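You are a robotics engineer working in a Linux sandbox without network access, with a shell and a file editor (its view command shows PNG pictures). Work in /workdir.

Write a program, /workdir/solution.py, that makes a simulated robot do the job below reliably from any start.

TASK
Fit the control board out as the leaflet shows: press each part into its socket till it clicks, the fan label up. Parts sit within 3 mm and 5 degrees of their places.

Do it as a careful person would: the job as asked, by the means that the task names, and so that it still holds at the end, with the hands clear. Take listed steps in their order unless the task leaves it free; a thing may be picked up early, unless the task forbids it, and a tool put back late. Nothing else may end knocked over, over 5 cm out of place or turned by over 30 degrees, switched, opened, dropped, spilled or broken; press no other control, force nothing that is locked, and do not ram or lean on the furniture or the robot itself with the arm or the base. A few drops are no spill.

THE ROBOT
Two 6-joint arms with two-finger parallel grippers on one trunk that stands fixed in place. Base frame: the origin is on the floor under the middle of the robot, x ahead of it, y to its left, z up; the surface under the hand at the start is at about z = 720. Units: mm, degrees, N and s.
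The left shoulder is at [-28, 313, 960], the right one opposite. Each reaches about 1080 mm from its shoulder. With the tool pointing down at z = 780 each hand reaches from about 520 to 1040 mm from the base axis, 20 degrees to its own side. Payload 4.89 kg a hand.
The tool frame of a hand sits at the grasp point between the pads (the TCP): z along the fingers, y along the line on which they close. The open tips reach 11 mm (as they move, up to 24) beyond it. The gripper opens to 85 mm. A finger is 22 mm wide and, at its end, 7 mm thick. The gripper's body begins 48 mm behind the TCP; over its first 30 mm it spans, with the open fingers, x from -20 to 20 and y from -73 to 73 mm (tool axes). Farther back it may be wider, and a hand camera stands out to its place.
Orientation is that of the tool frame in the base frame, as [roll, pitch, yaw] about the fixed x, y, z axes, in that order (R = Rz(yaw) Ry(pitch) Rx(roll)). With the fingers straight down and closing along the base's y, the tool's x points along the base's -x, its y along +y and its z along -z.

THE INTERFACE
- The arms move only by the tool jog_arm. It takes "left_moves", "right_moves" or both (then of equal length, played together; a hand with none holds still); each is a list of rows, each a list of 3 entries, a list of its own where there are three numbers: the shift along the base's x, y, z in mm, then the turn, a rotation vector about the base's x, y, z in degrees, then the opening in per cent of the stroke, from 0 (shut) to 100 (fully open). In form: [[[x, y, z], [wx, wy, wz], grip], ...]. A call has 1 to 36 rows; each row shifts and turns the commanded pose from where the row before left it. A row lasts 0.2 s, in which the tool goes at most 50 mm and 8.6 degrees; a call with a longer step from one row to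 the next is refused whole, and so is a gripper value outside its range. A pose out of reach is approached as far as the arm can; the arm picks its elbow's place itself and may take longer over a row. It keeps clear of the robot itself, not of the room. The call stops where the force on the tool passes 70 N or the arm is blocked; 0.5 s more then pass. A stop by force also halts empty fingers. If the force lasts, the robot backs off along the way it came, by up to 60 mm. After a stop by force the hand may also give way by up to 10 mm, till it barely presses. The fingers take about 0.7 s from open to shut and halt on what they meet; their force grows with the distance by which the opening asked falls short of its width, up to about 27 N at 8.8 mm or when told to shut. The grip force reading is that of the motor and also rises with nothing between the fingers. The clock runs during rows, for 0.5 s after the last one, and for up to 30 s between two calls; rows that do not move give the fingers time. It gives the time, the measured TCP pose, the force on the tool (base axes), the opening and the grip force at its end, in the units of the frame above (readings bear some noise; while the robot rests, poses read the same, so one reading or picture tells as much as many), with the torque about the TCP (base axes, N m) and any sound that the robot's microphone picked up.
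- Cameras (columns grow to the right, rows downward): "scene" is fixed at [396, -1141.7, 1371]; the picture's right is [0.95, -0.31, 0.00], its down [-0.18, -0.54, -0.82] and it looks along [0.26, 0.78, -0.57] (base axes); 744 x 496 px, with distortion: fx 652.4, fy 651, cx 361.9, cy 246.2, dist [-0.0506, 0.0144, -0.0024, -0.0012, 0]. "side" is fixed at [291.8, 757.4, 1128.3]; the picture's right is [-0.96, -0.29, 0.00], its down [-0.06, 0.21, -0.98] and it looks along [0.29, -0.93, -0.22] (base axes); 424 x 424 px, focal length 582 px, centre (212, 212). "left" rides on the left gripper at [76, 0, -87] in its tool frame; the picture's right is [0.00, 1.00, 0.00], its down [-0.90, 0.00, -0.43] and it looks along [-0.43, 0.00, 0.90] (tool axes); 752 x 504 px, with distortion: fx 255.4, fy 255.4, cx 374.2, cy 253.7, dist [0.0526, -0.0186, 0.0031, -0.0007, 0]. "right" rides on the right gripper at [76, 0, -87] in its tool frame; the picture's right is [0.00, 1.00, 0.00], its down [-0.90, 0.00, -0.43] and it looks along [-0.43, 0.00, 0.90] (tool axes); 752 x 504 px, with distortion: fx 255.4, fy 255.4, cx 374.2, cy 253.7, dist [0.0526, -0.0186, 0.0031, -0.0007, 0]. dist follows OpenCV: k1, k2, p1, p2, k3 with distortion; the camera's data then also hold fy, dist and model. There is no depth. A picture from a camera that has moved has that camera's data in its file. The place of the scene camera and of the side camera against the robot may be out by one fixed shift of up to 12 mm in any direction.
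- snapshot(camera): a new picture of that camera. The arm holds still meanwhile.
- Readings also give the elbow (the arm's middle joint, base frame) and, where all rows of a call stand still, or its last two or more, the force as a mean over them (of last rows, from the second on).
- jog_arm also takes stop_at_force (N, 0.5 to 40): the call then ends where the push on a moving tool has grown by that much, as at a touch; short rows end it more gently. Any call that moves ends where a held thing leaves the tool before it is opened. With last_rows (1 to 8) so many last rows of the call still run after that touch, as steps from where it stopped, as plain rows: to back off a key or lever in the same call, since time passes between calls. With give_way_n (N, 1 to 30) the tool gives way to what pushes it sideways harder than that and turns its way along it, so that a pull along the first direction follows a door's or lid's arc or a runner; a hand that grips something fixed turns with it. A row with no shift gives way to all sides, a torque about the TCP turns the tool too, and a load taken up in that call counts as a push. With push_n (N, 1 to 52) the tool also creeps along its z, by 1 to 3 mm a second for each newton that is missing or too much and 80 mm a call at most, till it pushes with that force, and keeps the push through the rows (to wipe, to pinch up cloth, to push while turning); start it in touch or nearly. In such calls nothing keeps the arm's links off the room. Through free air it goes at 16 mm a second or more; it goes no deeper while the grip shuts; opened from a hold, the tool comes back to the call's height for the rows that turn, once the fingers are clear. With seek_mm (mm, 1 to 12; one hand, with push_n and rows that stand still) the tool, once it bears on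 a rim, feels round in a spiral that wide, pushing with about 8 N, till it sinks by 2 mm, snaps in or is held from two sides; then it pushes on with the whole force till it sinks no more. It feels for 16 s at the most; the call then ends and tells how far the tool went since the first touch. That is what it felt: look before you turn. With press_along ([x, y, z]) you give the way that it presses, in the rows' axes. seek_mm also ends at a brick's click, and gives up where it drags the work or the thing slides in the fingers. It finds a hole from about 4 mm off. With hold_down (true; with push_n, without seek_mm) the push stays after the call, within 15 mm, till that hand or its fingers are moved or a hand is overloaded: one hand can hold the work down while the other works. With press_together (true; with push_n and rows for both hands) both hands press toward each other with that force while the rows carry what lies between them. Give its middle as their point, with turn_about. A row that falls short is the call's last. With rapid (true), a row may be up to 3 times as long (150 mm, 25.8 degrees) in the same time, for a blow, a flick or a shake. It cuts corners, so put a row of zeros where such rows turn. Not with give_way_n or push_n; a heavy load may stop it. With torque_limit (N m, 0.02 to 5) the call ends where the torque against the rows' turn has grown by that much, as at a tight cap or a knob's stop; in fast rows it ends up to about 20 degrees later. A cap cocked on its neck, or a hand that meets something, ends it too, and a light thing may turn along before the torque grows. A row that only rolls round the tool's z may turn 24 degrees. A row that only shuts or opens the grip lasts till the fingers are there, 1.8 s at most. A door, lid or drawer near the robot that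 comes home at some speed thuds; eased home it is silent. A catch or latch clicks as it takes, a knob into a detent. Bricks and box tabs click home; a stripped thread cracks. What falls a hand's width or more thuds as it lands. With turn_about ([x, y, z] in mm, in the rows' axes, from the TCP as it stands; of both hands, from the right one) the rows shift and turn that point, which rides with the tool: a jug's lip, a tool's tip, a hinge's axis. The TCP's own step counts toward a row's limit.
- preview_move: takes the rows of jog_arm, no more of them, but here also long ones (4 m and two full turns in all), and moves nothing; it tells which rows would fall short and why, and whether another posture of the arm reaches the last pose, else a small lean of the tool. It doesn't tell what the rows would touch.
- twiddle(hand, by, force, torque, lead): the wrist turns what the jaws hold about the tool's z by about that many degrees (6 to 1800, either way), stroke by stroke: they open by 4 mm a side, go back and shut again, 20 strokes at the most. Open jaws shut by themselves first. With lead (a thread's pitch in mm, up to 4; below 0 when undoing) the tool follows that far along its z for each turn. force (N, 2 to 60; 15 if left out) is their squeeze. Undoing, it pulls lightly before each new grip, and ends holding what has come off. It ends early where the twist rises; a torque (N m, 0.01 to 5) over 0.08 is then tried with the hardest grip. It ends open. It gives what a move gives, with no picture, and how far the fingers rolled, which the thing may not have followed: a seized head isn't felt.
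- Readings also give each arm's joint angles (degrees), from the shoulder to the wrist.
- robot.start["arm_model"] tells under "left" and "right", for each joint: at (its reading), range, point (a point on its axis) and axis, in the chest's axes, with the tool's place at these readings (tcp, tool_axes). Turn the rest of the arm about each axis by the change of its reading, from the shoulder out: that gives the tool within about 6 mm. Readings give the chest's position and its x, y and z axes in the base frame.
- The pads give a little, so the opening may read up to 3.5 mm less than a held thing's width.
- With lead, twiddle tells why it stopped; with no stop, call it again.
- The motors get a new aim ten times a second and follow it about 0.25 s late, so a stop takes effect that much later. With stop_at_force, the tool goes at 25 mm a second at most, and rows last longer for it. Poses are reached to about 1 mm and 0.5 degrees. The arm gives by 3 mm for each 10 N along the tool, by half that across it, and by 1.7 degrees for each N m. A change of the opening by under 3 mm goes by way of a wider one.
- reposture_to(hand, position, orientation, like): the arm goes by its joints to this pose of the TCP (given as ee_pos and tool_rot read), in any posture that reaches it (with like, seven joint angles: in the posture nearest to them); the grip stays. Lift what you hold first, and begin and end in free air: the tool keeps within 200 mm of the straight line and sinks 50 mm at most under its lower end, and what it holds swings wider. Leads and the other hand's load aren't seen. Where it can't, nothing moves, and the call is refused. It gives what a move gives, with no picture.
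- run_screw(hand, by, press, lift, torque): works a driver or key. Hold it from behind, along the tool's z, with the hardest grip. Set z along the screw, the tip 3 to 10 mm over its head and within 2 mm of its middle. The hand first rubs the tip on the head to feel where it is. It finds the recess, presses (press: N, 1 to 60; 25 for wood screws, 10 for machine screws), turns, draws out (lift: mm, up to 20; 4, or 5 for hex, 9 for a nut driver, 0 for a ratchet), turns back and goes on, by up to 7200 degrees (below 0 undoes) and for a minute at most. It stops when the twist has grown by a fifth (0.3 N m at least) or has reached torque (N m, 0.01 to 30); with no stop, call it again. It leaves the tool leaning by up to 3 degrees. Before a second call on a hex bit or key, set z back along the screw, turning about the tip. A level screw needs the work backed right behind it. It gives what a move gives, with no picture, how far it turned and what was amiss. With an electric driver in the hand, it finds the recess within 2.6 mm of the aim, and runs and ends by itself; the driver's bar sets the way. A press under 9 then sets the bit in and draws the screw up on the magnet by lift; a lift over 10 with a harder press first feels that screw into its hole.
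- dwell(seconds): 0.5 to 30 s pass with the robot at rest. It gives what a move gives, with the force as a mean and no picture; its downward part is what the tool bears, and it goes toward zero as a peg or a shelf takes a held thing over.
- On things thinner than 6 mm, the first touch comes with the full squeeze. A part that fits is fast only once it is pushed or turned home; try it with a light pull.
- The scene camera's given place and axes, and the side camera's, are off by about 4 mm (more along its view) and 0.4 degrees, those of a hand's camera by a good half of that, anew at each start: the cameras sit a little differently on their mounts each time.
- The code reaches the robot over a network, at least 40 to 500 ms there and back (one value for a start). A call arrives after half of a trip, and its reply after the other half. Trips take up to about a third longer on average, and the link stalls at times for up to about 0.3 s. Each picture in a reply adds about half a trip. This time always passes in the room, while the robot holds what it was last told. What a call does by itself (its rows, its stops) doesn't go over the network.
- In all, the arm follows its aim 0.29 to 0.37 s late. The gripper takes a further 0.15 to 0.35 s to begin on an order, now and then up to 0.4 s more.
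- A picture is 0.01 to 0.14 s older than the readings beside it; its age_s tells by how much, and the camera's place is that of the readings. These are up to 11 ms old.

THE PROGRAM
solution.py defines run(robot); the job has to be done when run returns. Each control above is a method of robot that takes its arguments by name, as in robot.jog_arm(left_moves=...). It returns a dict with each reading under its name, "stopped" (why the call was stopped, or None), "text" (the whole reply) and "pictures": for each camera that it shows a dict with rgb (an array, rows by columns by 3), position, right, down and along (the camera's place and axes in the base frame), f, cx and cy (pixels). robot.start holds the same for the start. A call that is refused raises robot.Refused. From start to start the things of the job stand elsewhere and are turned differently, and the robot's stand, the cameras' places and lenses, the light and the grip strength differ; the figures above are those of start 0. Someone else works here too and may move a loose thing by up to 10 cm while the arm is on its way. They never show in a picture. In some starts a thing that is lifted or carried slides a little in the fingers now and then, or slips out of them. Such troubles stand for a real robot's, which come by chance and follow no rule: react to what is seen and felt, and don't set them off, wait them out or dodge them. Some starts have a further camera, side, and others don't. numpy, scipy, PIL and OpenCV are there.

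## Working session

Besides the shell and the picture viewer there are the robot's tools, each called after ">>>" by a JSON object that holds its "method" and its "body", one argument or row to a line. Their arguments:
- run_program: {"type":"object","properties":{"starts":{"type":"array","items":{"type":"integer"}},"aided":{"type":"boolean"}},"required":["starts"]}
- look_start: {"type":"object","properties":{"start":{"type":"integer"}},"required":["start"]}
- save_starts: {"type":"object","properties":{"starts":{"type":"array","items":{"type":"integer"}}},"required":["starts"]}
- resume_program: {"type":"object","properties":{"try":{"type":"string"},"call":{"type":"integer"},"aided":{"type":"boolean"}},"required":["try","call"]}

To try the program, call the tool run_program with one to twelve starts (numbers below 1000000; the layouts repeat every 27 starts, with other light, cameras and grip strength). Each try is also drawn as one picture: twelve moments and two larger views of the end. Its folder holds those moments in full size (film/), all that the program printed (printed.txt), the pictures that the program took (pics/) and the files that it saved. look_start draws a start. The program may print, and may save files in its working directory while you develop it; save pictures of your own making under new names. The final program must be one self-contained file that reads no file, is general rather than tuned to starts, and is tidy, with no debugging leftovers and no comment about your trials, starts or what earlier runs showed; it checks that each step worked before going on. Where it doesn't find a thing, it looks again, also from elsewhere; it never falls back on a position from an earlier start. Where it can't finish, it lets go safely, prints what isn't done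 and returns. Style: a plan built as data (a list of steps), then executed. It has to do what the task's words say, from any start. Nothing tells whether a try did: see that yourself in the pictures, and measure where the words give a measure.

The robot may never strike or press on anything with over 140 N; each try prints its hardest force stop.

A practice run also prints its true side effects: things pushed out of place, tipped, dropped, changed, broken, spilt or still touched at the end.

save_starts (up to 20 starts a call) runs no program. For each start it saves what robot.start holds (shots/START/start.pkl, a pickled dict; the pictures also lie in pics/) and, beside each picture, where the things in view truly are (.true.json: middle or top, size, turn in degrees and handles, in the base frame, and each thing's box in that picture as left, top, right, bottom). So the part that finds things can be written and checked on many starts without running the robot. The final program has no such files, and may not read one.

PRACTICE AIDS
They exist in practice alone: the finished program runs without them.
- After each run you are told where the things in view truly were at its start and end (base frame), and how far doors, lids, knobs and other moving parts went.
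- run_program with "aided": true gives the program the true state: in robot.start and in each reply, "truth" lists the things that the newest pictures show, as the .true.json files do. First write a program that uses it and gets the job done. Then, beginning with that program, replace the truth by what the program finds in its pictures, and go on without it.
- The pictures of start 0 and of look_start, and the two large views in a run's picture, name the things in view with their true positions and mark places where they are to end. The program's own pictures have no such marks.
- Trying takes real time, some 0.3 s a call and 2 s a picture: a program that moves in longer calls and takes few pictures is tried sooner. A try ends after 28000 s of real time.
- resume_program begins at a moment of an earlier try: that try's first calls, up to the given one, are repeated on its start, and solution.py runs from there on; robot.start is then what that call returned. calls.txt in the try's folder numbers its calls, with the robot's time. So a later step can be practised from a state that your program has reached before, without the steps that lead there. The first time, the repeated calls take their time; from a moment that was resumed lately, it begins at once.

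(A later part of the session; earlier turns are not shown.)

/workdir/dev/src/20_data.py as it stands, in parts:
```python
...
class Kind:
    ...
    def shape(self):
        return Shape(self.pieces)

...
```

>>> {"method": "run_program", "body": {
  "starts": [74,75,76,77,78,79,80,81],
  "aided": false
}}

```text
start 74: the program ran to its end; ended at 1167 s after 461 calls; force stops 0; side effects: none; picture: runs/027_start74/film.png
truly, at the start (base frame, mm): controller module middle [729.0, -138.0, 729.0], turned -169.0 degrees; motor driver middle [596.0, -88.0, 731.0], turned -4.0 degrees; motor driver middle [638.0, -101.0, 731.0], turned -110.0 degrees; motor driver middle [690.0, -302.0, 731.0], turned 105.0 degrees; relay middle [810.0, -42.0, 732.0], turned 155.0 degrees; relay middle [947.0, -407.0, 732.0], turned -177.0 degrees; terminal plug middle [659.0, -405.0, 731.0], turned 85.0 degrees; terminal plug middle [599.0, -414.0, 731.0], turned -63.0 degrees; terminal plug middle [731.0, -491.0, 731.0], turned -174.0 degrees; fuse middle [943.0, -76.0, 724.0], turned 22.0 degrees; fuse middle [768.0, -87.0, 724.0], turned 2.0 degrees; display module middle [936.0, -232.0, 729.0], turned 0.0 degrees; radio module middle [841.0, -160.0, 729.0], turned -49.0 degrees; buzzer middle [917.0, -534.0, 730.0], turned -167.0 degrees; push-on knob middle [837.0, -600.0, 728.0], turned 84.0 degrees; cooling fan middle [806.0, -529.0, 727.0], turned -139.0 degrees
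truly, at the end (base frame, mm): controller module middle [837.0, -261.0, 743.0], turned -90.0 degrees; motor driver middle [839.0, -416.0, 745.0], turned -90.0 degrees; motor driver middle [839.0, -376.0, 745.0], turned -90.0 degrees; motor driver middle [839.0, -336.0, 745.0], turned -91.0 degrees; relay middle [889.0, -242.0, 746.0], turned -90.0 degrees; relay middle [889.0, -284.0, 746.0], turned -90.0 degrees; terminal plug middle [887.0, -415.0, 744.0], turned 90.0 degrees; terminal plug middle [887.0, -375.0, 744.0], turned -90.0 degrees; terminal plug middle [887.0, -335.0, 744.0], turned 90.0 degrees; fuse middle [783.0, -436.0, 747.0], turned 90.0 degrees; fuse middle [783.0, -390.0, 747.0], turned 90.0 degrees; display module middle [785.0, -252.0, 743.0], turned -90.0 degrees; radio module middle [783.0, -343.0, 741.0], turned -90.0 degrees; buzzer middle [841.0, -450.0, 744.0], turned 90.0 degrees; push-on knob middle [783.0, -302.0, 748.0], turned 113.0 degrees; cooling fan middle [839.0, -376.0, 769.0], turned -90.0 degrees
J2: the motor driver slipped out of the fingers.
M1: the terminal plug slipped out of the fingers.
All parts are fitted.

start 75: the program ran to its end; ended at 960 s after 397 calls; force stops 0; side effects: none; picture: runs/027_start75/film.png
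truly, at the start (base frame, mm): controller module middle [685.0, -108.0, 729.0], turned -135.0 degrees; motor driver middle [933.0, -139.0, 731.0], turned -154.0 degrees; motor driver middle [865.0, -87.0, 731.0], turned -30.0 degrees; motor driver middle [612.0, -402.0, 731.0], turned -109.0 degrees; relay middle [564.0, -320.0, 732.0], turned -100.0 degrees; relay middle [805.0, -223.0, 732.0], turned -9.0 degrees; terminal plug middle [840.0, -642.0, 731.0], turned -42.0 degrees; terminal plug middle [899.0, -414.0, 731.0], turned -57.0 degrees; terminal plug middle [603.0, -479.0, 731.0], turned 151.0 degrees; fuse middle [661.0, -207.0, 724.0], turned 165.0 degrees; fuse middle [833.0, -150.0, 724.0], turned -161.0 degrees; display module middle [647.0, -329.0, 729.0], turned 7.0 degrees; radio module middle [638.0, -594.0, 729.0], turned 146.0 degrees; buzzer middle [662.0, -493.0, 730.0], turned -2.0 degrees; push-on knob middle [496.0, -251.0, 728.0], turned -42.0 degrees; cooling fan middle [750.0, -619.0, 727.0], turned 151.0 degrees
truly, at the end (base frame, mm): controller module middle [787.0, -311.0, 743.0], turned -90.0 degrees; motor driver middle [789.0, -426.0, 745.0], turned -90.0 degrees; motor driver middle [789.0, -466.0, 745.0], turned -90.0 degrees; motor driver middle [789.0, -386.0, 745.0], turned -90.0 degrees; relay middle [839.0, -292.0, 746.0], turned -90.0 degrees; relay middle [839.0, -333.0, 746.0], turned -90.0 degrees; terminal plug middle [837.0, -386.0, 744.0], turned -90.0 degrees; terminal plug middle [837.0, -466.0, 744.0], turned -91.0 degrees; terminal plug middle [837.0, -426.0, 744.0], turned 90.0 degrees; fuse middle [733.0, -440.0, 747.0], turned 90.0 degrees; fuse middle [733.0, -486.0, 747.0], turned 90.0 degrees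; display module middle [735.0, -302.0, 743.0], turned -90.0 degrees; radio module middle [733.0, -394.0, 741.0], turned -90.0 degrees; buzzer middle [791.0, -500.0, 744.0], turned -89.0 degrees; push-on knob middle [733.0, -352.0, 748.0], turned -50.0 degrees; cooling fan middle [789.0, -426.0, 769.0], turned -180.0 degrees
F2: the fuse slipped out of the fingers.
BZ: the fingers did not close well on the buzzer.
All parts are fitted.

start 76: the program ran to its end; ended at 1262 s after 490 calls; force stops 0; side effects: none; picture: runs/027_start76/film.png
truly, at the start (base frame, mm): controller module middle [578.0, -438.0, 729.0], turned 114.0 degrees; motor driver middle [750.0, -226.0, 731.0], turned 92.0 degrees; motor driver middle [602.0, -216.0, 731.0], turned 132.0 degrees; motor driver middle [597.0, -356.0, 731.0], turned -112.0 degrees; relay middle [655.0, -411.0, 732.0], turned 80.0 degrees; relay middle [665.0, -222.0, 732.0], turned -95.0 degrees; terminal plug middle [890.0, -332.0, 731.0], turned -117.0 degrees; terminal plug middle [591.0, -507.0, 731.0], turned -44.0 degrees; terminal plug middle [675.0, -664.0, 731.0], turned -7.0 degrees; fuse middle [896.0, -519.0, 724.0], turned -138.0 degrees; fuse middle [873.0, -127.0, 724.0], turned 124.0 degrees; display module middle [655.0, -320.0, 729.0], turned -2.0 degrees; radio module middle [655.0, -125.0, 729.0], turned -80.0 degrees; buzzer middle [535.0, -502.0, 730.0], turned -2.0 degrees; push-on knob middle [609.0, -625.0, 728.0], turned 89.0 degrees; cooling fan middle [748.0, -591.0, 727.0], turned 49.0 degrees
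truly, at the end (base frame, mm): controller module middle [787.0, -311.0, 743.0], turned -90.0 degrees; motor driver middle [789.0, -466.0, 745.0], turned -91.0 degrees; motor driver middle [789.0, -386.0, 745.0], turned -89.0 degrees; motor driver middle [789.0, -426.0, 745.0], turned -91.0 degrees; relay middle [839.0, -334.0, 746.0], turned -90.0 degrees; relay middle [839.0, -291.0, 746.0], turned -90.0 degrees; terminal plug middle [837.0, -466.0, 744.0], turned 90.0 degrees; terminal plug middle [837.0, -426.0, 744.0], turned -90.0 degrees; terminal plug middle [837.0, -386.0, 744.0], turned -90.0 degrees; fuse middle [733.0, -486.0, 747.0], turned 90.0 degrees; fuse middle [733.0, -439.0, 747.0], turned 90.0 degrees; display module middle [735.0, -302.0, 743.0], turned -90.0 degrees; radio module middle [733.0, -394.0, 741.0], turned -90.0 degrees; buzzer middle [791.0, -500.0, 744.0], turned -89.0 degrees; push-on knob middle [733.0, -352.0, 748.0], turned 126.0 degrees; cooling fan middle [789.0, -426.0, 769.0], turned 90.0 degrees
J2: the motor driver is not where it was.
K1: the relay slipped out of the fingers.
M3: the terminal plug slipped out of the fingers.
All parts are fitted.

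start 77: the program ran to its end; ended at 899 s after 394 calls; force stops 0; side effects: none; picture: runs/027_start77/film.png
truly, at the start (base frame, mm): controller module middle [524.0, -228.0, 729.0], turned 132.0 degrees; motor driver middle [570.0, -353.0, 731.0], turned -98.0 degrees; motor driver middle [823.0, -173.0, 731.0], turned -104.0 degrees; motor driver middle [571.0, -581.0, 731.0], turned -127.0 degrees; relay middle [802.0, -373.0, 732.0], turned -45.0 degrees; relay middle [628.0, -243.0, 732.0], turned -24.0 degrees; terminal plug middle [536.0, -437.0, 731.0], turned -77.0 degrees; terminal plug middle [549.0, -699.0, 731.0], turned 16.0 degrees; terminal plug middle [796.0, -460.0, 731.0], turned 34.0 degrees; fuse middle [794.0, -227.0, 724.0], turned 31.0 degrees; fuse middle [586.0, -302.0, 724.0], turned 8.0 degrees; display module middle [691.0, -291.0, 729.0], turned 42.0 degrees; radio module middle [543.0, -523.0, 729.0], turned -128.0 degrees; buzzer middle [622.0, -729.0, 730.0], turned -98.0 degrees; push-on knob middle [586.0, -191.0, 728.0], turned -101.0 degrees; cooling fan middle [453.0, -576.0, 727.0], turned 53.0 degrees
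truly, at the end (base frame, mm): controller module middle [687.0, -411.0, 743.0], turned -90.0 degrees; motor driver middle [689.0, -526.0, 745.0], turned -89.0 degrees; motor driver middle [689.0, -486.0, 745.0], turned -90.0 degrees; motor driver middle [689.0, -566.0, 745.0], turned -89.0 degrees; relay middle [739.0, -434.0, 746.0], turned -90.0 degrees; relay middle [739.0, -392.0, 746.0], turned -90.0 degrees; terminal plug middle [737.0, -526.0, 744.0], turned -90.0 degrees; terminal plug middle [737.0, -486.0, 744.0], turned 90.0 degrees; terminal plug middle [737.0, -566.0, 744.0], turned -90.0 degrees; fuse middle [633.0, -586.0, 747.0], turned 90.0 degrees; fuse middle [633.0, -540.0, 747.0], turned 90.0 degrees; display module middle [635.0, -402.0, 743.0], turned -90.0 degrees; radio module middle [633.0, -494.0, 741.0], turned -90.0 degrees; buzzer middle [691.0, -600.0, 744.0], turned -91.0 degrees; push-on knob middle [633.0, -452.0, 748.0], turned -100.0 degrees; cooling fan middle [689.0, -526.0, 769.0], turned 90.0 degrees
All parts are fitted.

start 78: the program ran to its end; ended at 923 s after 387 calls; force stops 0; side effects: none; picture: runs/027_start78/film.png
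truly, at the start (base frame, mm): controller module middle [533.0, -331.0, 729.0], turned 170.0 degrees; motor driver middle [500.0, -198.0, 731.0], turned -77.0 degrees; motor driver middle [691.0, -27.0, 731.0], turned 163.0 degrees; motor driver middle [628.0, -378.0, 731.0], turned 5.0 degrees; relay middle [697.0, -130.0, 732.0], turned -65.0 degrees; relay middle [745.0, -44.0, 732.0], turned 119.0 degrees; terminal plug middle [847.0, -374.0, 731.0], turned 14.0 degrees; terminal plug middle [651.0, -517.0, 731.0], turned -45.0 degrees; terminal plug middle [839.0, -329.0, 731.0], turned -10.0 degrees; fuse middle [864.0, -95.0, 724.0], turned 174.0 degrees; fuse middle [627.0, -179.0, 724.0], turned -84.0 degrees; display module middle [803.0, -91.0, 729.0], turned 45.0 degrees; radio module middle [640.0, -60.0, 729.0], turned 79.0 degrees; buzzer middle [468.0, -260.0, 730.0], turned 164.0 degrees; push-on knob middle [789.0, -534.0, 728.0], turned 124.0 degrees; cooling fan middle [717.0, -538.0, 727.0], turned 105.0 degrees
truly, at the end (base frame, mm): controller module middle [737.0, -261.0, 743.0], turned -90.0 degrees; motor driver middle [739.0, -336.0, 745.0], turned -90.0 degrees; motor driver middle [739.0, -376.0, 745.0], turned -90.0 degrees; motor driver middle [739.0, -416.0, 745.0], turned -90.0 degrees; relay middle [789.0, -242.0, 746.0], turned -90.0 degrees; relay middle [789.0, -284.0, 746.0], turned -90.0 degrees; terminal plug middle [787.0, -376.0, 744.0], turned -90.0 degrees; terminal plug middle [787.0, -336.0, 744.0], turned -90.0 degrees; terminal plug middle [787.0, -416.0, 744.0], turned -90.0 degrees; fuse middle [683.0, -390.0, 747.0], turned 90.0 degrees; fuse middle [683.0, -436.0, 747.0], turned 90.0 degrees; display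 module middle [685.0, -252.0, 743.0], turned -90.0 degrees; radio module middle [683.0, -344.0, 741.0], turned -90.0 degrees; buzzer middle [741.0, -450.0, 744.0], turned 91.0 degrees; push-on knob middle [683.0, -302.0, 748.0], turned 145.0 degrees; cooling fan middle [739.0, -376.0, 769.0], turned 90.0 degrees
All parts are fitted.

start 79: the program ran to its end; ended at 1102 s after 448 calls; force stops 0; side effects: none; picture: runs/027_start79/film.png
truly, at the start (base frame, mm): controller module middle [643.0, -151.0, 729.0], turned 23.0 degrees; motor driver middle [772.0, -130.0, 731.0], turned -112.0 degrees; motor driver middle [686.0, -79.0, 731.0], turned 93.0 degrees; motor driver middle [592.0, -308.0, 731.0], turned -28.0 degrees; relay middle [519.0, -311.0, 732.0], turned 44.0 degrees; relay middle [482.0, -243.0, 732.0], turned -104.0 degrees; terminal plug middle [578.0, -389.0, 731.0], turned 3.0 degrees; terminal plug middle [778.0, -617.0, 731.0], turned -63.0 degrees; terminal plug middle [554.0, -466.0, 731.0], turned 114.0 degrees; fuse middle [898.0, -132.0, 724.0], turned 26.0 degrees; fuse middle [836.0, -395.0, 724.0], turned -83.0 degrees; display module middle [537.0, -578.0, 729.0], turned 77.0 degrees; radio module middle [654.0, -607.0, 729.0], turned 139.0 degrees; buzzer middle [707.0, -239.0, 730.0], turned 14.0 degrees; push-on knob middle [761.0, -560.0, 728.0], turned -106.0 degrees; cooling fan middle [784.0, -682.0, 727.0], turned -57.0 degrees
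truly, at the end (base frame, mm): controller module middle [737.0, -311.0, 743.0], turned -90.0 degrees; motor driver middle [739.0, -386.0, 745.0], turned -90.0 degrees; motor driver middle [739.0, -466.0, 745.0], turned -90.0 degrees; motor driver middle [739.0, -426.0, 745.0], turned -90.0 degrees; relay middle [789.0, -334.0, 746.0], turned -90.0 degrees; relay middle [789.0, -292.0, 746.0], turned -90.0 degrees; terminal plug middle [787.0, -426.0, 744.0], turned -90.0 degrees; terminal plug middle [787.0, -466.0, 744.0], turned -90.0 degrees; terminal plug middle [787.0, -386.0, 744.0], turned 90.0 degrees; fuse middle [683.0, -440.0, 747.0], turned 90.0 degrees; fuse middle [683.0, -486.0, 747.0], turned 90.0 degrees; display module middle [685.0, -302.0, 743.0], turned -90.0 degrees; radio module middle [683.0, -393.0, 741.0], turned -90.0 degrees; buzzer middle [741.0, -500.0, 744.0], turned -89.0 degrees; push-on knob middle [683.0, -352.0, 748.0], turned -80.0 degrees; cooling fan middle [739.0, -426.0, 769.0], turned 0.0 degrees
MCU: the controller slipped out of the fingers.
J3: the motor driver slipped out of the fingers.
All parts are fitted.

start 80: the program ran to its end; ended at 885 s after 353 calls; force stops 0; side effects: none; picture: runs/027_start80/film.png
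truly, at the start (base frame, mm): controller module middle [539.0, -245.0, 729.0], turned 9.0 degrees; motor driver middle [662.0, -578.0, 731.0], turned 114.0 degrees; motor driver middle [631.0, -131.0, 731.0], turned -157.0 degrees; motor driver middle [731.0, -214.0, 731.0], turned 8.0 degrees; relay middle [789.0, -216.0, 732.0], turned -165.0 degrees; relay middle [480.0, -358.0, 732.0], turned -110.0 degrees; terminal plug middle [659.0, -463.0, 731.0], turned 126.0 degrees; terminal plug middle [898.0, -321.0, 731.0], turned -9.0 degrees; terminal plug middle [872.0, -644.0, 731.0], turned -33.0 degrees; fuse middle [551.0, -510.0, 724.0], turned -69.0 degrees; fuse middle [573.0, -374.0, 724.0], turned 81.0 degrees; display module middle [729.0, -700.0, 729.0], turned 92.0 degrees; radio module middle [665.0, -627.0, 729.0], turned 62.0 degrees; buzzer middle [738.0, -269.0, 730.0], turned -67.0 degrees; push-on knob middle [679.0, -292.0, 728.0], turned -88.0 degrees; cooling fan middle [798.0, -683.0, 727.0], turned -114.0 degrees
truly, at the end (base frame, mm): controller module middle [787.0, -361.0, 743.0], turned -90.0 degrees; motor driver middle [789.0, -516.0, 745.0], turned -90.0 degrees; motor driver middle [789.0, -436.0, 745.0], turned -90.0 degrees; motor driver middle [789.0, -476.0, 745.0], turned -91.0 degrees; relay middle [839.0, -384.0, 746.0], turned -90.0 degrees; relay middle [839.0, -342.0, 746.0], turned -90.0 degrees; terminal plug middle [837.0, -476.0, 744.0], turned 90.0 degrees; terminal plug middle [837.0, -516.0, 744.0], turned -90.0 degrees; terminal plug middle [837.0, -436.0, 744.0], turned -90.0 degrees; fuse middle [733.0, -490.0, 747.0], turned 90.0 degrees; fuse middle [733.0, -536.0, 747.0], turned 90.0 degrees; display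 module middle [735.0, -351.0, 743.0], turned -90.0 degrees; radio module middle [733.0, -444.0, 741.0], turned -90.0 degrees; buzzer middle [791.0, -550.0, 744.0], turned -91.0 degrees; push-on knob middle [733.0, -402.0, 748.0], turned -90.0 degrees; cooling fan middle [789.0, -476.0, 769.0], turned -90.0 degrees
All parts are fitted.

start 81: the program ran to its end; ended at 915 s after 369 calls; force stops 0; side effects: none; picture: runs/027_start81/film.png
truly, at the start (base frame, mm): controller module middle [632.0, -455.0, 729.0], turned 55.0 degrees; motor driver middle [636.0, -92.0, 731.0], turned 78.0 degrees; motor driver middle [881.0, -109.0, 731.0], turned 84.0 degrees; motor driver middle [887.0, -367.0, 731.0], turned -78.0 degrees; relay middle [565.0, -273.0, 732.0], turned 118.0 degrees; relay middle [662.0, -313.0, 732.0], turned -38.0 degrees; terminal plug middle [731.0, -618.0, 731.0], turned 147.0 degrees; terminal plug middle [641.0, -381.0, 731.0], turned -29.0 degrees; terminal plug middle [687.0, -575.0, 731.0], turned -123.0 degrees; fuse middle [558.0, -429.0, 724.0], turned -42.0 degrees; fuse middle [546.0, -184.0, 724.0], turned 78.0 degrees; display module middle [669.0, -179.0, 729.0], turned -174.0 degrees; radio module middle [734.0, -178.0, 729.0], turned 164.0 degrees; buzzer middle [844.0, -739.0, 730.0], turned 137.0 degrees; push-on knob middle [807.0, -206.0, 728.0], turned 45.0 degrees; cooling fan middle [808.0, -590.0, 727.0], turned -141.0 degrees
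truly, at the end (base frame, mm): controller module middle [787.0, -311.0, 743.0], turned -90.0 degrees; motor driver middle [789.0, -386.0, 745.0], turned -90.0 degrees; motor driver middle [789.0, -426.0, 745.0], turned -90.0 degrees; motor driver middle [789.0, -466.0, 745.0], turned -90.0 degrees; relay middle [839.0, -292.0, 746.0], turned -90.0 degrees; relay middle [839.0, -334.0, 746.0], turned -90.0 degrees; terminal plug middle [837.0, -425.0, 744.0], turned 90.0 degrees; terminal plug middle [837.0, -386.0, 744.0], turned -90.0 degrees; terminal plug middle [837.0, -466.0, 744.0], turned 90.0 degrees; fuse middle [733.0, -439.0, 747.0], turned 90.0 degrees; fuse middle [733.0, -486.0, 747.0], turned 90.0 degrees; display module middle [735.0, -302.0, 743.0], turned -90.0 degrees; radio module middle [733.0, -394.0, 741.0], turned -90.0 degrees; buzzer middle [791.0, -500.0, 744.0], turned 92.0 degrees; push-on knob middle [733.0, -352.0, 748.0], turned 40.0 degrees; cooling fan middle [789.0, -426.0, 769.0], turned -90.0 degrees
J3: the motor driver is not where it was.
All parts are fitted.
```

View /workdir/runs/027_start74/film.png

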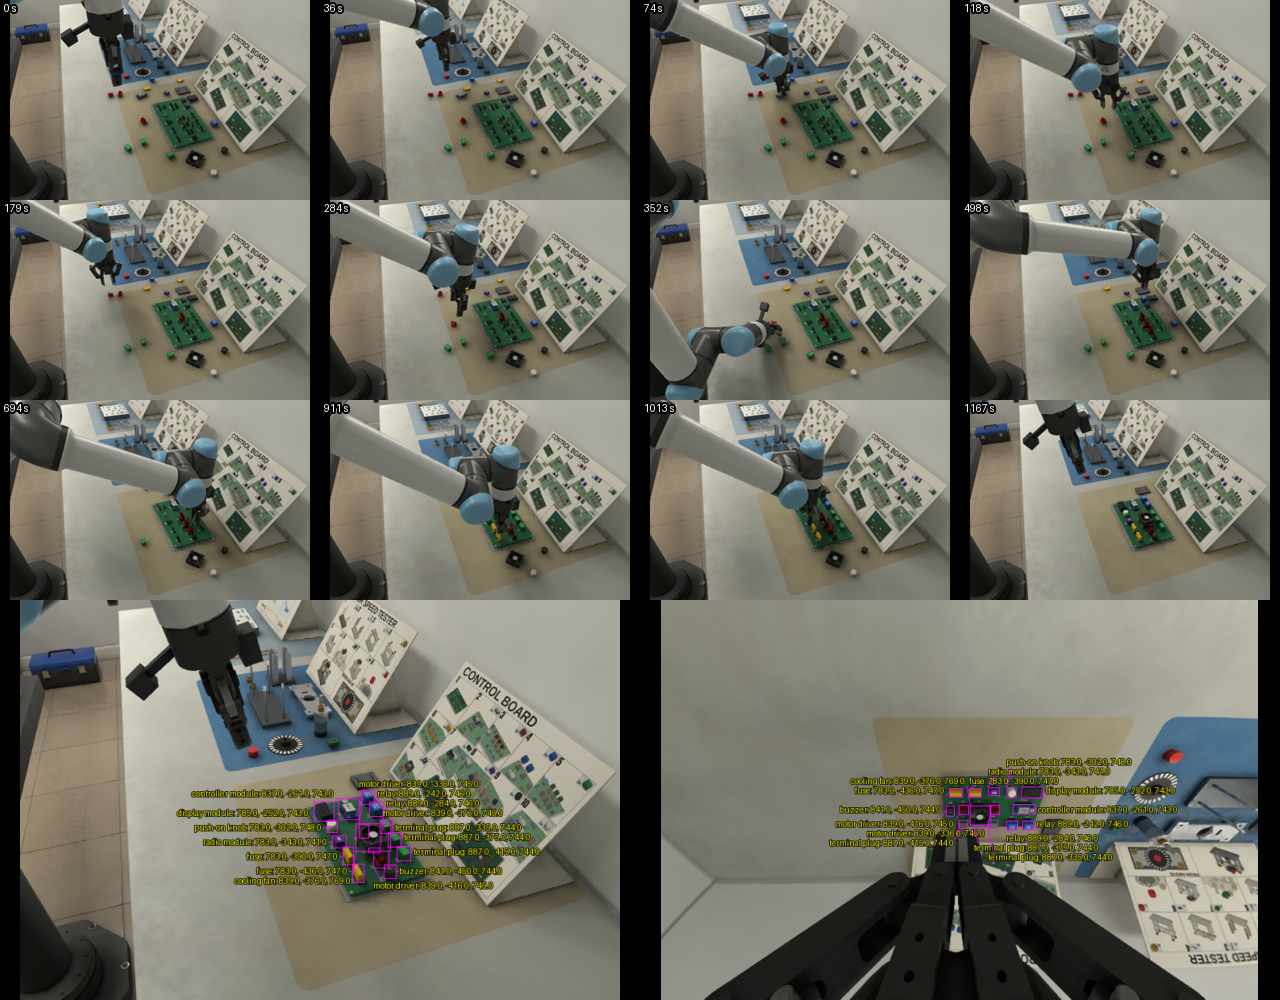

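```bash
cd /workdir; ls runs/027_start74 runs/027_start74/film; ls runs/027_start74/pics | tail -4; tail -5 runs/027_start74/calls.txt | cut -c1-250
```

```text
runs/027_start74:
calls.txt
film
film.png
pics
printed.txt
solution.py

runs/027_start74/film:
00_0s.png
01_36s.png
02_74s.png
03_118s.png
04_179s.png
05_284s.png
06_352s.png
07_498s.png
08_694s.png
09_911s.png
10_1013s.png
11_1167s.png
470_right.json
470_right.png
494_right.json
494_right.png
457 1156.9 s jog_arm
458 1158.6 s jog_arm
459 1161.0 s jog_arm
460 1163.3 s jog_arm
461 1167.3 s jog_arm
```

>>> {"method": "run_program", "body": {
  "starts": [82,83,84,85,86,87,88,89],
  "aided": false
}}

```text
start 82: the program ran to its end; ended at 1225 s after 427 calls; force stops 0; side effects: none; picture: runs/028_start82/film.png
truly, at the start (base frame, mm): controller module middle [507.0, -332.0, 729.0], turned 140.0 degrees; motor driver middle [961.0, -89.0, 731.0], turned 80.0 degrees; motor driver middle [777.0, -60.0, 731.0], turned 156.0 degrees; motor driver middle [519.0, -88.0, 731.0], turned 60.0 degrees; relay middle [689.0, -147.0, 732.0], turned 94.0 degrees; relay middle [608.0, -104.0, 732.0], turned -139.0 degrees; terminal plug middle [701.0, -507.0, 731.0], turned -120.0 degrees; terminal plug middle [634.0, -603.0, 731.0], turned -83.0 degrees; terminal plug middle [833.0, -342.0, 731.0], turned -112.0 degrees; fuse middle [842.0, -269.0, 724.0], turned -91.0 degrees; fuse middle [504.0, -155.0, 724.0], turned -40.0 degrees; display module middle [718.0, -45.0, 729.0], turned -68.0 degrees; radio module middle [516.0, -257.0, 729.0], turned -35.0 degrees; buzzer middle [697.0, -592.0, 730.0], turned -179.0 degrees; push-on knob middle [852.0, -442.0, 728.0], turned 32.0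 degrees; cooling fan middle [900.0, -646.0, 727.0], turned -8.0 degrees
truly, at the end (base frame, mm): controller module middle [737.0, -261.0, 743.0], turned -90.0 degrees; motor driver middle [739.0, -376.0, 745.0], turned -90.0 degrees; motor driver middle [739.0, -416.0, 745.0], turned -90.0 degrees; motor driver middle [739.0, -336.0, 745.0], turned -90.0 degrees; relay middle [789.0, -283.0, 746.0], turned -90.0 degrees; relay middle [789.0, -242.0, 746.0], turned -90.0 degrees; terminal plug middle [787.0, -376.0, 744.0], turned 90.0 degrees; terminal plug middle [787.0, -336.0, 744.0], turned -90.0 degrees; terminal plug middle [787.0, -416.0, 744.0], turned 90.0 degrees; fuse middle [683.0, -436.0, 747.0], turned -90.0 degrees; fuse middle [683.0, -390.0, 747.0], turned 90.0 degrees; display module middle [685.0, -252.0, 743.0], turned -90.0 degrees; radio module middle [683.0, -344.0, 741.0], turned -90.0 degrees; buzzer middle [741.0, -450.0, 744.0], turned 91.0 degrees; push-on knob middle [683.0, -302.0, 748.0], turned 35.0 degrees; cooling fan middle [739.0, -376.0, 769.0], turned 0.0 degrees
All parts are fitted.

start 83: the program ran to its end; ended at 1079 s after 421 calls; force stops 0; side effects: none; picture: runs/028_start83/film.png
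truly, at the start (base frame, mm): controller module middle [747.0, -149.0, 729.0], turned 122.0 degrees; motor driver middle [752.0, -261.0, 731.0], turned 92.0 degrees; motor driver middle [629.0, -362.0, 731.0], turned -149.0 degrees; motor driver middle [580.0, -516.0, 731.0], turned -45.0 degrees; relay middle [605.0, -454.0, 732.0], turned -97.0 degrees; relay middle [850.0, -510.0, 732.0], turned -88.0 degrees; terminal plug middle [750.0, -612.0, 731.0], turned 164.0 degrees; terminal plug middle [534.0, -612.0, 731.0], turned 98.0 degrees; terminal plug middle [776.0, -739.0, 731.0], turned 118.0 degrees; fuse middle [628.0, -210.0, 724.0], turned 132.0 degrees; fuse middle [838.0, -620.0, 724.0], turned -52.0 degrees; display module middle [848.0, -189.0, 729.0], turned 127.0 degrees; radio module middle [520.0, -555.0, 729.0], turned -33.0 degrees; buzzer middle [763.0, -680.0, 730.0], turned -74.0 degrees; push-on knob middle [645.0, -258.0, 728.0], turned 175.0 degrees; cooling fan middle [550.0, -366.0, 727.0], turned 163.0 degrees
truly, at the end (base frame, mm): controller module middle [737.0, -361.0, 743.0], turned -90.0 degrees; motor driver middle [739.0, -436.0, 745.0], turned -90.0 degrees; motor driver middle [739.0, -476.0, 745.0], turned -90.0 degrees; motor driver middle [739.0, -516.0, 745.0], turned -90.0 degrees; relay middle [789.0, -342.0, 746.0], turned -90.0 degrees; relay middle [789.0, -384.0, 746.0], turned -90.0 degrees; terminal plug middle [787.0, -516.0, 744.0], turned 90.0 degrees; terminal plug middle [787.0, -476.0, 744.0], turned 90.0 degrees; terminal plug middle [787.0, -436.0, 744.0], turned 90.0 degrees; fuse middle [683.0, -536.0, 747.0], turned 90.0 degrees; fuse middle [683.0, -490.0, 747.0], turned 90.0 degrees; display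 module middle [685.0, -352.0, 743.0], turned -90.0 degrees; radio module middle [683.0, -444.0, 741.0], turned -90.0 degrees; buzzer middle [741.0, -550.0, 744.0], turned -91.0 degrees; push-on knob middle [683.0, -402.0, 748.0], turned 176.0 degrees; cooling fan middle [739.0, -476.0, 769.0], turned 180.0 degrees
J3: the motor driver is not where it was.
All parts are fitted.

start 84: the program ran to its end; ended at 1035 s after 398 calls; force stops 0; side effects: none; picture: runs/028_start84/film.png
truly, at the start (base frame, mm): controller module middle [497.0, -348.0, 729.0], turned 78.0 degrees; motor driver middle [743.0, -72.0, 731.0], turned -86.0 degrees; motor driver middle [586.0, -378.0, 731.0], turned 104.0 degrees; motor driver middle [648.0, -165.0, 731.0], turned 20.0 degrees; relay middle [496.0, -130.0, 732.0], turned 1.0 degrees; relay middle [715.0, -156.0, 732.0], turned 139.0 degrees; terminal plug middle [730.0, -573.0, 731.0], turned 24.0 degrees; terminal plug middle [778.0, -504.0, 731.0], turned -164.0 degrees; terminal plug middle [706.0, -523.0, 731.0], turned -64.0 degrees; fuse middle [830.0, -205.0, 727.0], turned -1.0 degrees; fuse middle [840.0, -430.0, 724.0], turned 134.0 degrees; display module middle [676.0, -89.0, 729.0], turned 48.0 degrees; radio module middle [582.0, -621.0, 729.0], turned -61.0 degrees; buzzer middle [831.0, -590.0, 730.0], turned 171.0 degrees; push-on knob middle [626.0, -570.0, 728.0], turned 38.0 degrees; cooling fan middle [598.0, -493.0, 727.0], turned 33.0 degrees
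truly, at the end (base frame, mm): controller module middle [737.0, -261.0, 743.0], turned -90.0 degrees; motor driver middle [739.0, -416.0, 745.0], turned -90.0 degrees; motor driver middle [739.0, -336.0, 745.0], turned -90.0 degrees; motor driver middle [739.0, -376.0, 745.0], turned -90.0 degrees; relay middle [789.0, -242.0, 746.0], turned -90.0 degrees; relay middle [789.0, -284.0, 746.0], turned -90.0 degrees; terminal plug middle [787.0, -376.0, 744.0], turned -90.0 degrees; terminal plug middle [787.0, -416.0, 744.0], turned 90.0 degrees; terminal plug middle [787.0, -336.0, 744.0], turned -90.0 degrees; fuse middle [683.0, -436.0, 747.0], turned -90.0 degrees; fuse middle [683.0, -390.0, 747.0], turned 90.0 degrees; display module middle [685.0, -252.0, 743.0], turned -90.0 degrees; radio module middle [683.0, -344.0, 741.0], turned -90.0 degrees; buzzer middle [741.0, -450.0, 744.0], turned 89.0 degrees; push-on knob middle [683.0, -302.0, 748.0], turned 67.0 degrees; cooling fan middle [739.0, -376.0, 769.0], turned 89.0 degrees
All parts are fitted.

start 85: the program ran to its end; ended at 1074 s after 392 calls; force stops 0; side effects: none; picture: runs/028_start85/film.png
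truly, at the start (base frame, mm): controller module middle [614.0, -399.0, 729.0], turned 149.0 degrees; motor driver middle [777.0, -197.0, 731.0], turned 41.0 degrees; motor driver middle [727.0, -198.0, 731.0], turned -86.0 degrees; motor driver middle [542.0, -309.0, 731.0], turned 174.0 degrees; relay middle [606.0, -481.0, 732.0], turned -148.0 degrees; relay middle [860.0, -185.0, 732.0], turned 73.0 degrees; terminal plug middle [737.0, -615.0, 731.0], turned -87.0 degrees; terminal plug middle [602.0, -539.0, 731.0], turned -147.0 degrees; terminal plug middle [742.0, -247.0, 731.0], turned -164.0 degrees; fuse middle [534.0, -255.0, 724.0], turned 76.0 degrees; fuse middle [665.0, -224.0, 724.0], turned -126.0 degrees; display module middle [596.0, -297.0, 729.0], turned 175.0 degrees; radio module middle [512.0, -516.0, 729.0], turned -16.0 degrees; buzzer middle [837.0, -376.0, 730.0], turned -166.0 degrees; push-on knob middle [546.0, -586.0, 728.0], turned 29.0 degrees; cooling fan middle [675.0, -689.0, 727.0], turned 62.0 degrees
truly, at the end (base frame, mm): controller module middle [737.0, -362.0, 743.0], turned -90.0 degrees; motor driver middle [739.0, -436.0, 745.0], turned -90.0 degrees; motor driver middle [739.0, -476.0, 745.0], turned -89.0 degrees; motor driver middle [739.0, -516.0, 745.0], turned -90.0 degrees; relay middle [789.0, -384.0, 746.0], turned -90.0 degrees; relay middle [789.0, -342.0, 746.0], turned -90.0 degrees; terminal plug middle [787.0, -516.0, 744.0], turned -90.0 degrees; terminal plug middle [787.0, -476.0, 744.0], turned 90.0 degrees; terminal plug middle [787.0, -436.0, 744.0], turned 90.0 degrees; fuse middle [683.0, -536.0, 747.0], turned 90.0 degrees; fuse middle [683.0, -490.0, 747.0], turned 90.0 degrees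; display module middle [685.0, -352.0, 743.0], turned -90.0 degrees; radio module middle [683.0, -444.0, 741.0], turned -90.0 degrees; buzzer middle [741.0, -550.0, 744.0], turned 91.0 degrees; push-on knob middle [683.0, -402.0, 748.0], turned 57.0 degrees; cooling fan middle [739.0, -476.0, 769.0], turned 90.0 degrees
RF: the fingers did not close well on the radio.
All parts are fitted.

start 86: the program ran to its end; ended at 1141 s after 464 calls; force stops 0; side effects: none; picture: runs/028_start86/film.png
truly, at the start (base frame, mm): controller module middle [398.0, -104.0, 729.0], turned 20.0 degrees; motor driver middle [501.0, -282.0, 731.0], turned -5.0 degrees; motor driver middle [466.0, -31.0, 731.0], turned -65.0 degrees; motor driver middle [577.0, -78.0, 731.0], turned -65.0 degrees; relay middle [511.0, -449.0, 732.0], turned 130.0 degrees; relay middle [474.0, -388.0, 732.0], turned -109.0 degrees; terminal plug middle [729.0, -567.0, 731.0], turned -169.0 degrees; terminal plug middle [611.0, -530.0, 731.0], turned -121.0 degrees; terminal plug middle [707.0, -505.0, 731.0], turned 172.0 degrees; fuse middle [778.0, -80.0, 724.0], turned -135.0 degrees; fuse middle [688.0, -44.0, 724.0], turned -96.0 degrees; display module middle [481.0, -215.0, 729.0], turned 22.0 degrees; radio module middle [508.0, -617.0, 729.0], turned 9.0 degrees; buzzer middle [419.0, -523.0, 730.0], turned 76.0 degrees; push-on knob middle [642.0, -92.0, 728.0], turned -101.0 degrees; cooling fan middle [655.0, -605.0, 727.0], turned 139.0 degrees
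truly, at the end (base frame, mm): controller module middle [637.0, -261.0, 743.0], turned -90.0 degrees; motor driver middle [639.0, -416.0, 745.0], turned -90.0 degrees; motor driver middle [639.0, -336.0, 745.0], turned -90.0 degrees; motor driver middle [639.0, -376.0, 745.0], turned -90.0 degrees; relay middle [689.0, -284.0, 746.0], turned -90.0 degrees; relay middle [689.0, -242.0, 746.0], turned -90.0 degrees; terminal plug middle [687.0, -376.0, 744.0], turned 90.0 degrees; terminal plug middle [687.0, -336.0, 744.0], turned -90.0 degrees; terminal plug middle [687.0, -416.0, 744.0], turned 90.0 degrees; fuse middle [583.0, -390.0, 747.0], turned 90.0 degrees; fuse middle [583.0, -436.0, 747.0], turned 90.0 degrees; display module middle [585.0, -252.0, 743.0], turned -90.0 degrees; radio module middle [583.0, -344.0, 741.0], turned -90.0 degrees; buzzer middle [641.0, -450.0, 744.0], turned 91.0 degrees; push-on knob middle [583.0, -302.0, 748.0], turned -131.0 degrees; cooling fan middle [639.0, -376.0, 769.0], turned -180.0 degrees
MCU: the controller slipped out of the fingers.
LCD: the display slipped out of the fingers.
All parts are fitted.

start 87: the program ran to its end; ended at 1115 s after 397 calls; force stops 0; side effects: none; picture: runs/028_start87/film.png
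truly, at the start (base frame, mm): controller module middle [519.0, -302.0, 729.0], turned -31.0 degrees; motor driver middle [450.0, -606.0, 731.0], turned 155.0 degrees; motor driver middle [546.0, -381.0, 731.0], turned 163.0 degrees; motor driver middle [549.0, -436.0, 731.0], turned -9.0 degrees; relay middle [694.0, -462.0, 732.0], turned -47.0 degrees; relay middle [280.0, -555.0, 732.0], turned -100.0 degrees; terminal plug middle [476.0, -669.0, 731.0], turned 163.0 degrees; terminal plug middle [590.0, -729.0, 731.0], turned -14.0 degrees; terminal plug middle [375.0, -651.0, 731.0], turned -95.0 degrees; fuse middle [593.0, -441.0, 724.0], turned 178.0 degrees; fuse middle [745.0, -314.0, 724.0], turned 74.0 degrees; display module middle [481.0, -378.0, 729.0], turned -170.0 degrees; radio module middle [687.0, -523.0, 729.0], turned 166.0 degrees; buzzer middle [549.0, -797.0, 730.0], turned 31.0 degrees; push-on knob middle [612.0, -816.0, 728.0], turned 51.0 degrees; cooling fan middle [362.0, -549.0, 727.0], turned -31.0 degrees
truly, at the end (base frame, mm): controller module middle [587.0, -511.0, 743.0], turned -90.0 degrees; motor driver middle [589.0, -586.0, 745.0], turned -91.0 degrees; motor driver middle [589.0, -626.0, 745.0], turned -90.0 degrees; motor driver middle [589.0, -666.0, 745.0], turned -90.0 degrees; relay middle [639.0, -534.0, 746.0], turned -90.0 degrees; relay middle [639.0, -492.0, 746.0], turned -90.0 degrees; terminal plug middle [637.0, -626.0, 744.0], turned 90.0 degrees; terminal plug middle [637.0, -666.0, 744.0], turned 90.0 degrees; terminal plug middle [637.0, -586.0, 744.0], turned -90.0 degrees; fuse middle [533.0, -686.0, 747.0], turned 90.0 degrees; fuse middle [533.0, -640.0, 747.0], turned 90.0 degrees; display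 module middle [535.0, -502.0, 743.0], turned -90.0 degrees; radio module middle [533.0, -594.0, 741.0], turned -90.0 degrees; buzzer middle [591.0, -700.0, 744.0], turned -88.0 degrees; push-on knob middle [533.0, -552.0, 748.0], turned 41.0 degrees; cooling fan middle [589.0, -626.0, 769.0], turned 0.0 degrees
All parts are fitted.

start 88: the program ran to its end; ended at 1711 s after 588 calls; force stops 0; side effects: none; picture: runs/028_start88/film.png
truly, at the start (base frame, mm): controller module middle [644.0, -241.0, 729.0], turned -24.0 degrees; motor driver middle [753.0, -257.0, 731.0], turned 67.0 degrees; motor driver middle [690.0, -128.0, 731.0], turned -19.0 degrees; motor driver middle [708.0, -279.0, 731.0], turned 111.0 degrees; relay middle [498.0, -298.0, 732.0], turned 22.0 degrees; relay middle [741.0, -137.0, 732.0], turned -69.0 degrees; terminal plug middle [793.0, -599.0, 731.0], turned -177.0 degrees; terminal plug middle [608.0, -499.0, 731.0], turned 75.0 degrees; terminal plug middle [613.0, -623.0, 731.0], turned -96.0 degrees; fuse middle [598.0, -371.0, 724.0], turned 141.0 degrees; fuse middle [843.0, -403.0, 724.0], turned -36.0 degrees; display module middle [514.0, -382.0, 729.0], turned 61.0 degrees; radio module middle [568.0, -245.0, 729.0], turned 37.0 degrees; buzzer middle [514.0, -560.0, 730.0], turned -4.0 degrees; push-on knob middle [573.0, -620.0, 728.0], turned 43.0 degrees; cooling fan middle [457.0, -511.0, 727.0], turned -173.0 degrees
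truly, at the end (base frame, mm): controller module middle [737.0, -361.0, 743.0], turned -90.0 degrees; motor driver middle [739.0, -436.0, 745.0], turned -90.0 degrees; motor driver middle [739.0, -476.0, 745.0], turned -89.0 degrees; motor driver middle [739.0, -516.0, 745.0], turned -90.0 degrees; relay middle [789.0, -342.0, 746.0], turned -90.0 degrees; relay middle [789.0, -383.0, 746.0], turned -90.0 degrees; terminal plug middle [787.0, -516.0, 744.0], turned 90.0 degrees; terminal plug middle [787.0, -436.0, 744.0], turned 90.0 degrees; terminal plug middle [787.0, -476.0, 744.0], turned -90.0 degrees; fuse middle [683.0, -490.0, 747.0], turned 90.0 degrees; fuse middle [683.0, -536.0, 747.0], turned 90.0 degrees; display module middle [685.0, -352.0, 743.0], turned -90.0 degrees; radio module middle [683.0, -444.0, 741.0], turned -90.0 degrees; buzzer middle [741.0, -550.0, 744.0], turned -91.0 degrees; push-on knob middle [683.0, -402.0, 748.0], turned 78.0 degrees; cooling fan middle [739.0, -476.0, 769.0], turned -180.0 degrees
MCU: the controller slipped out of the fingers.
MCU: the controller slipped out of the fingers.
F1: the fuse slipped out of the fingers.
LCD: the display slipped out of the fingers.
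RF: the radio slipped out of the fingers.
All parts are fitted.

start 89: the program ran to its end; ended at 992 s after 405 calls; force stops 0; side effects: none; picture: runs/028_start89/film.png
truly, at the start (base frame, mm): controller module middle [711.0, -208.0, 729.0], turned -116.0 degrees; motor driver middle [600.0, -292.0, 731.0], turned 45.0 degrees; motor driver middle [705.0, -387.0, 731.0], turned 89.0 degrees; motor driver middle [818.0, -105.0, 731.0], turned 118.0 degrees; relay middle [771.0, -114.0, 732.0], turned -82.0 degrees; relay middle [965.0, -38.0, 732.0], turned 49.0 degrees; terminal plug middle [874.0, -674.0, 731.0], turned 153.0 degrees; terminal plug middle [676.0, -434.0, 731.0], turned 124.0 degrees; terminal plug middle [959.0, -617.0, 731.0], turned -97.0 degrees; fuse middle [725.0, -144.0, 724.0], turned -3.0 degrees; fuse middle [601.0, -150.0, 724.0], turned -107.0 degrees; display module middle [677.0, -295.0, 729.0], turned 148.0 degrees; radio module middle [614.0, -443.0, 729.0], turned 14.0 degrees; buzzer middle [897.0, -570.0, 730.0], turned -160.0 degrees; push-on knob middle [849.0, -586.0, 728.0], turned -168.0 degrees; cooling fan middle [773.0, -551.0, 727.0], turned -69.0 degrees
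truly, at the end (base frame, mm): controller module middle [837.0, -261.0, 743.0], turned -90.0 degrees; motor driver middle [839.0, -336.0, 745.0], turned -90.0 degrees; motor driver middle [839.0, -376.0, 745.0], turned -90.0 degrees; motor driver middle [839.0, -416.0, 745.0], turned -90.0 degrees; relay middle [889.0, -284.0, 746.0], turned -90.0 degrees; relay middle [889.0, -242.0, 746.0], turned -90.0 degrees; terminal plug middle [887.0, -336.0, 744.0], turned 90.0 degrees; terminal plug middle [887.0, -415.0, 744.0], turned 90.0 degrees; terminal plug middle [887.0, -375.0, 744.0], turned -90.0 degrees; fuse middle [783.0, -436.0, 747.0], turned 90.0 degrees; fuse middle [783.0, -389.0, 747.0], turned 90.0 degrees; display module middle [785.0, -252.0, 743.0], turned -90.0 degrees; radio module middle [783.0, -344.0, 741.0], turned -90.0 degrees; buzzer middle [841.0, -450.0, 744.0], turned 88.0 degrees; push-on knob middle [783.0, -302.0, 748.0], turned -146.0 degrees; cooling fan middle [839.0, -376.0, 769.0], turned -90.0 degrees
K2: the fingers did not close well on the relay.
All parts are fitted.
```

```bash
cd /workdir; cat > dev/ends.py <<'E'
import glob,sys,cv2,numpy as np
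tiles=[]
for d in sorted(sum((glob.glob(f'/workdir/runs/{p}_start*') for p in sys.argv[2:]),[]),key=lambda d:int(d.split('start')[1])):
    im=cv2.imread(sorted(glob.glob(d+'/film/*.png'))[-1])
    b,g,r=np.moveaxis(im.astype(float)+4,-1,0)
    m=((g>1.25*r)&(g>1.1*b)).astype(np.uint8); m=cv2.morphologyEx(m,cv2.MORPH_CLOSE,np.ones((9,9),np.uint8))
    n,l,st,c=cv2.connectedComponentsWithStats(m); k=1+st[1:,4].argmax(); x,y=c[k]
    s=im.shape[1]/744
    t=cv2.resize(cv2.getRectSubPix(im,(int(200*s),int(170*s)),(x,y)),(400,340),interpolation=cv2.INTER_CUBIC)
    cv2.putText(t,d.split('start')[1],(5,25),0,0.9,(0,255,255),2); tiles.append(t)
while len(tiles)%4: tiles.append(0*tiles[0])
cv2.imwrite(sys.argv[1],np.vstack([np.hstack(tiles[i:i+4]) for i in range(0,len(tiles),4)]))
E
python3 dev/ends.py /tmp/ends1.png 027 028
```

```text
(no output)
```

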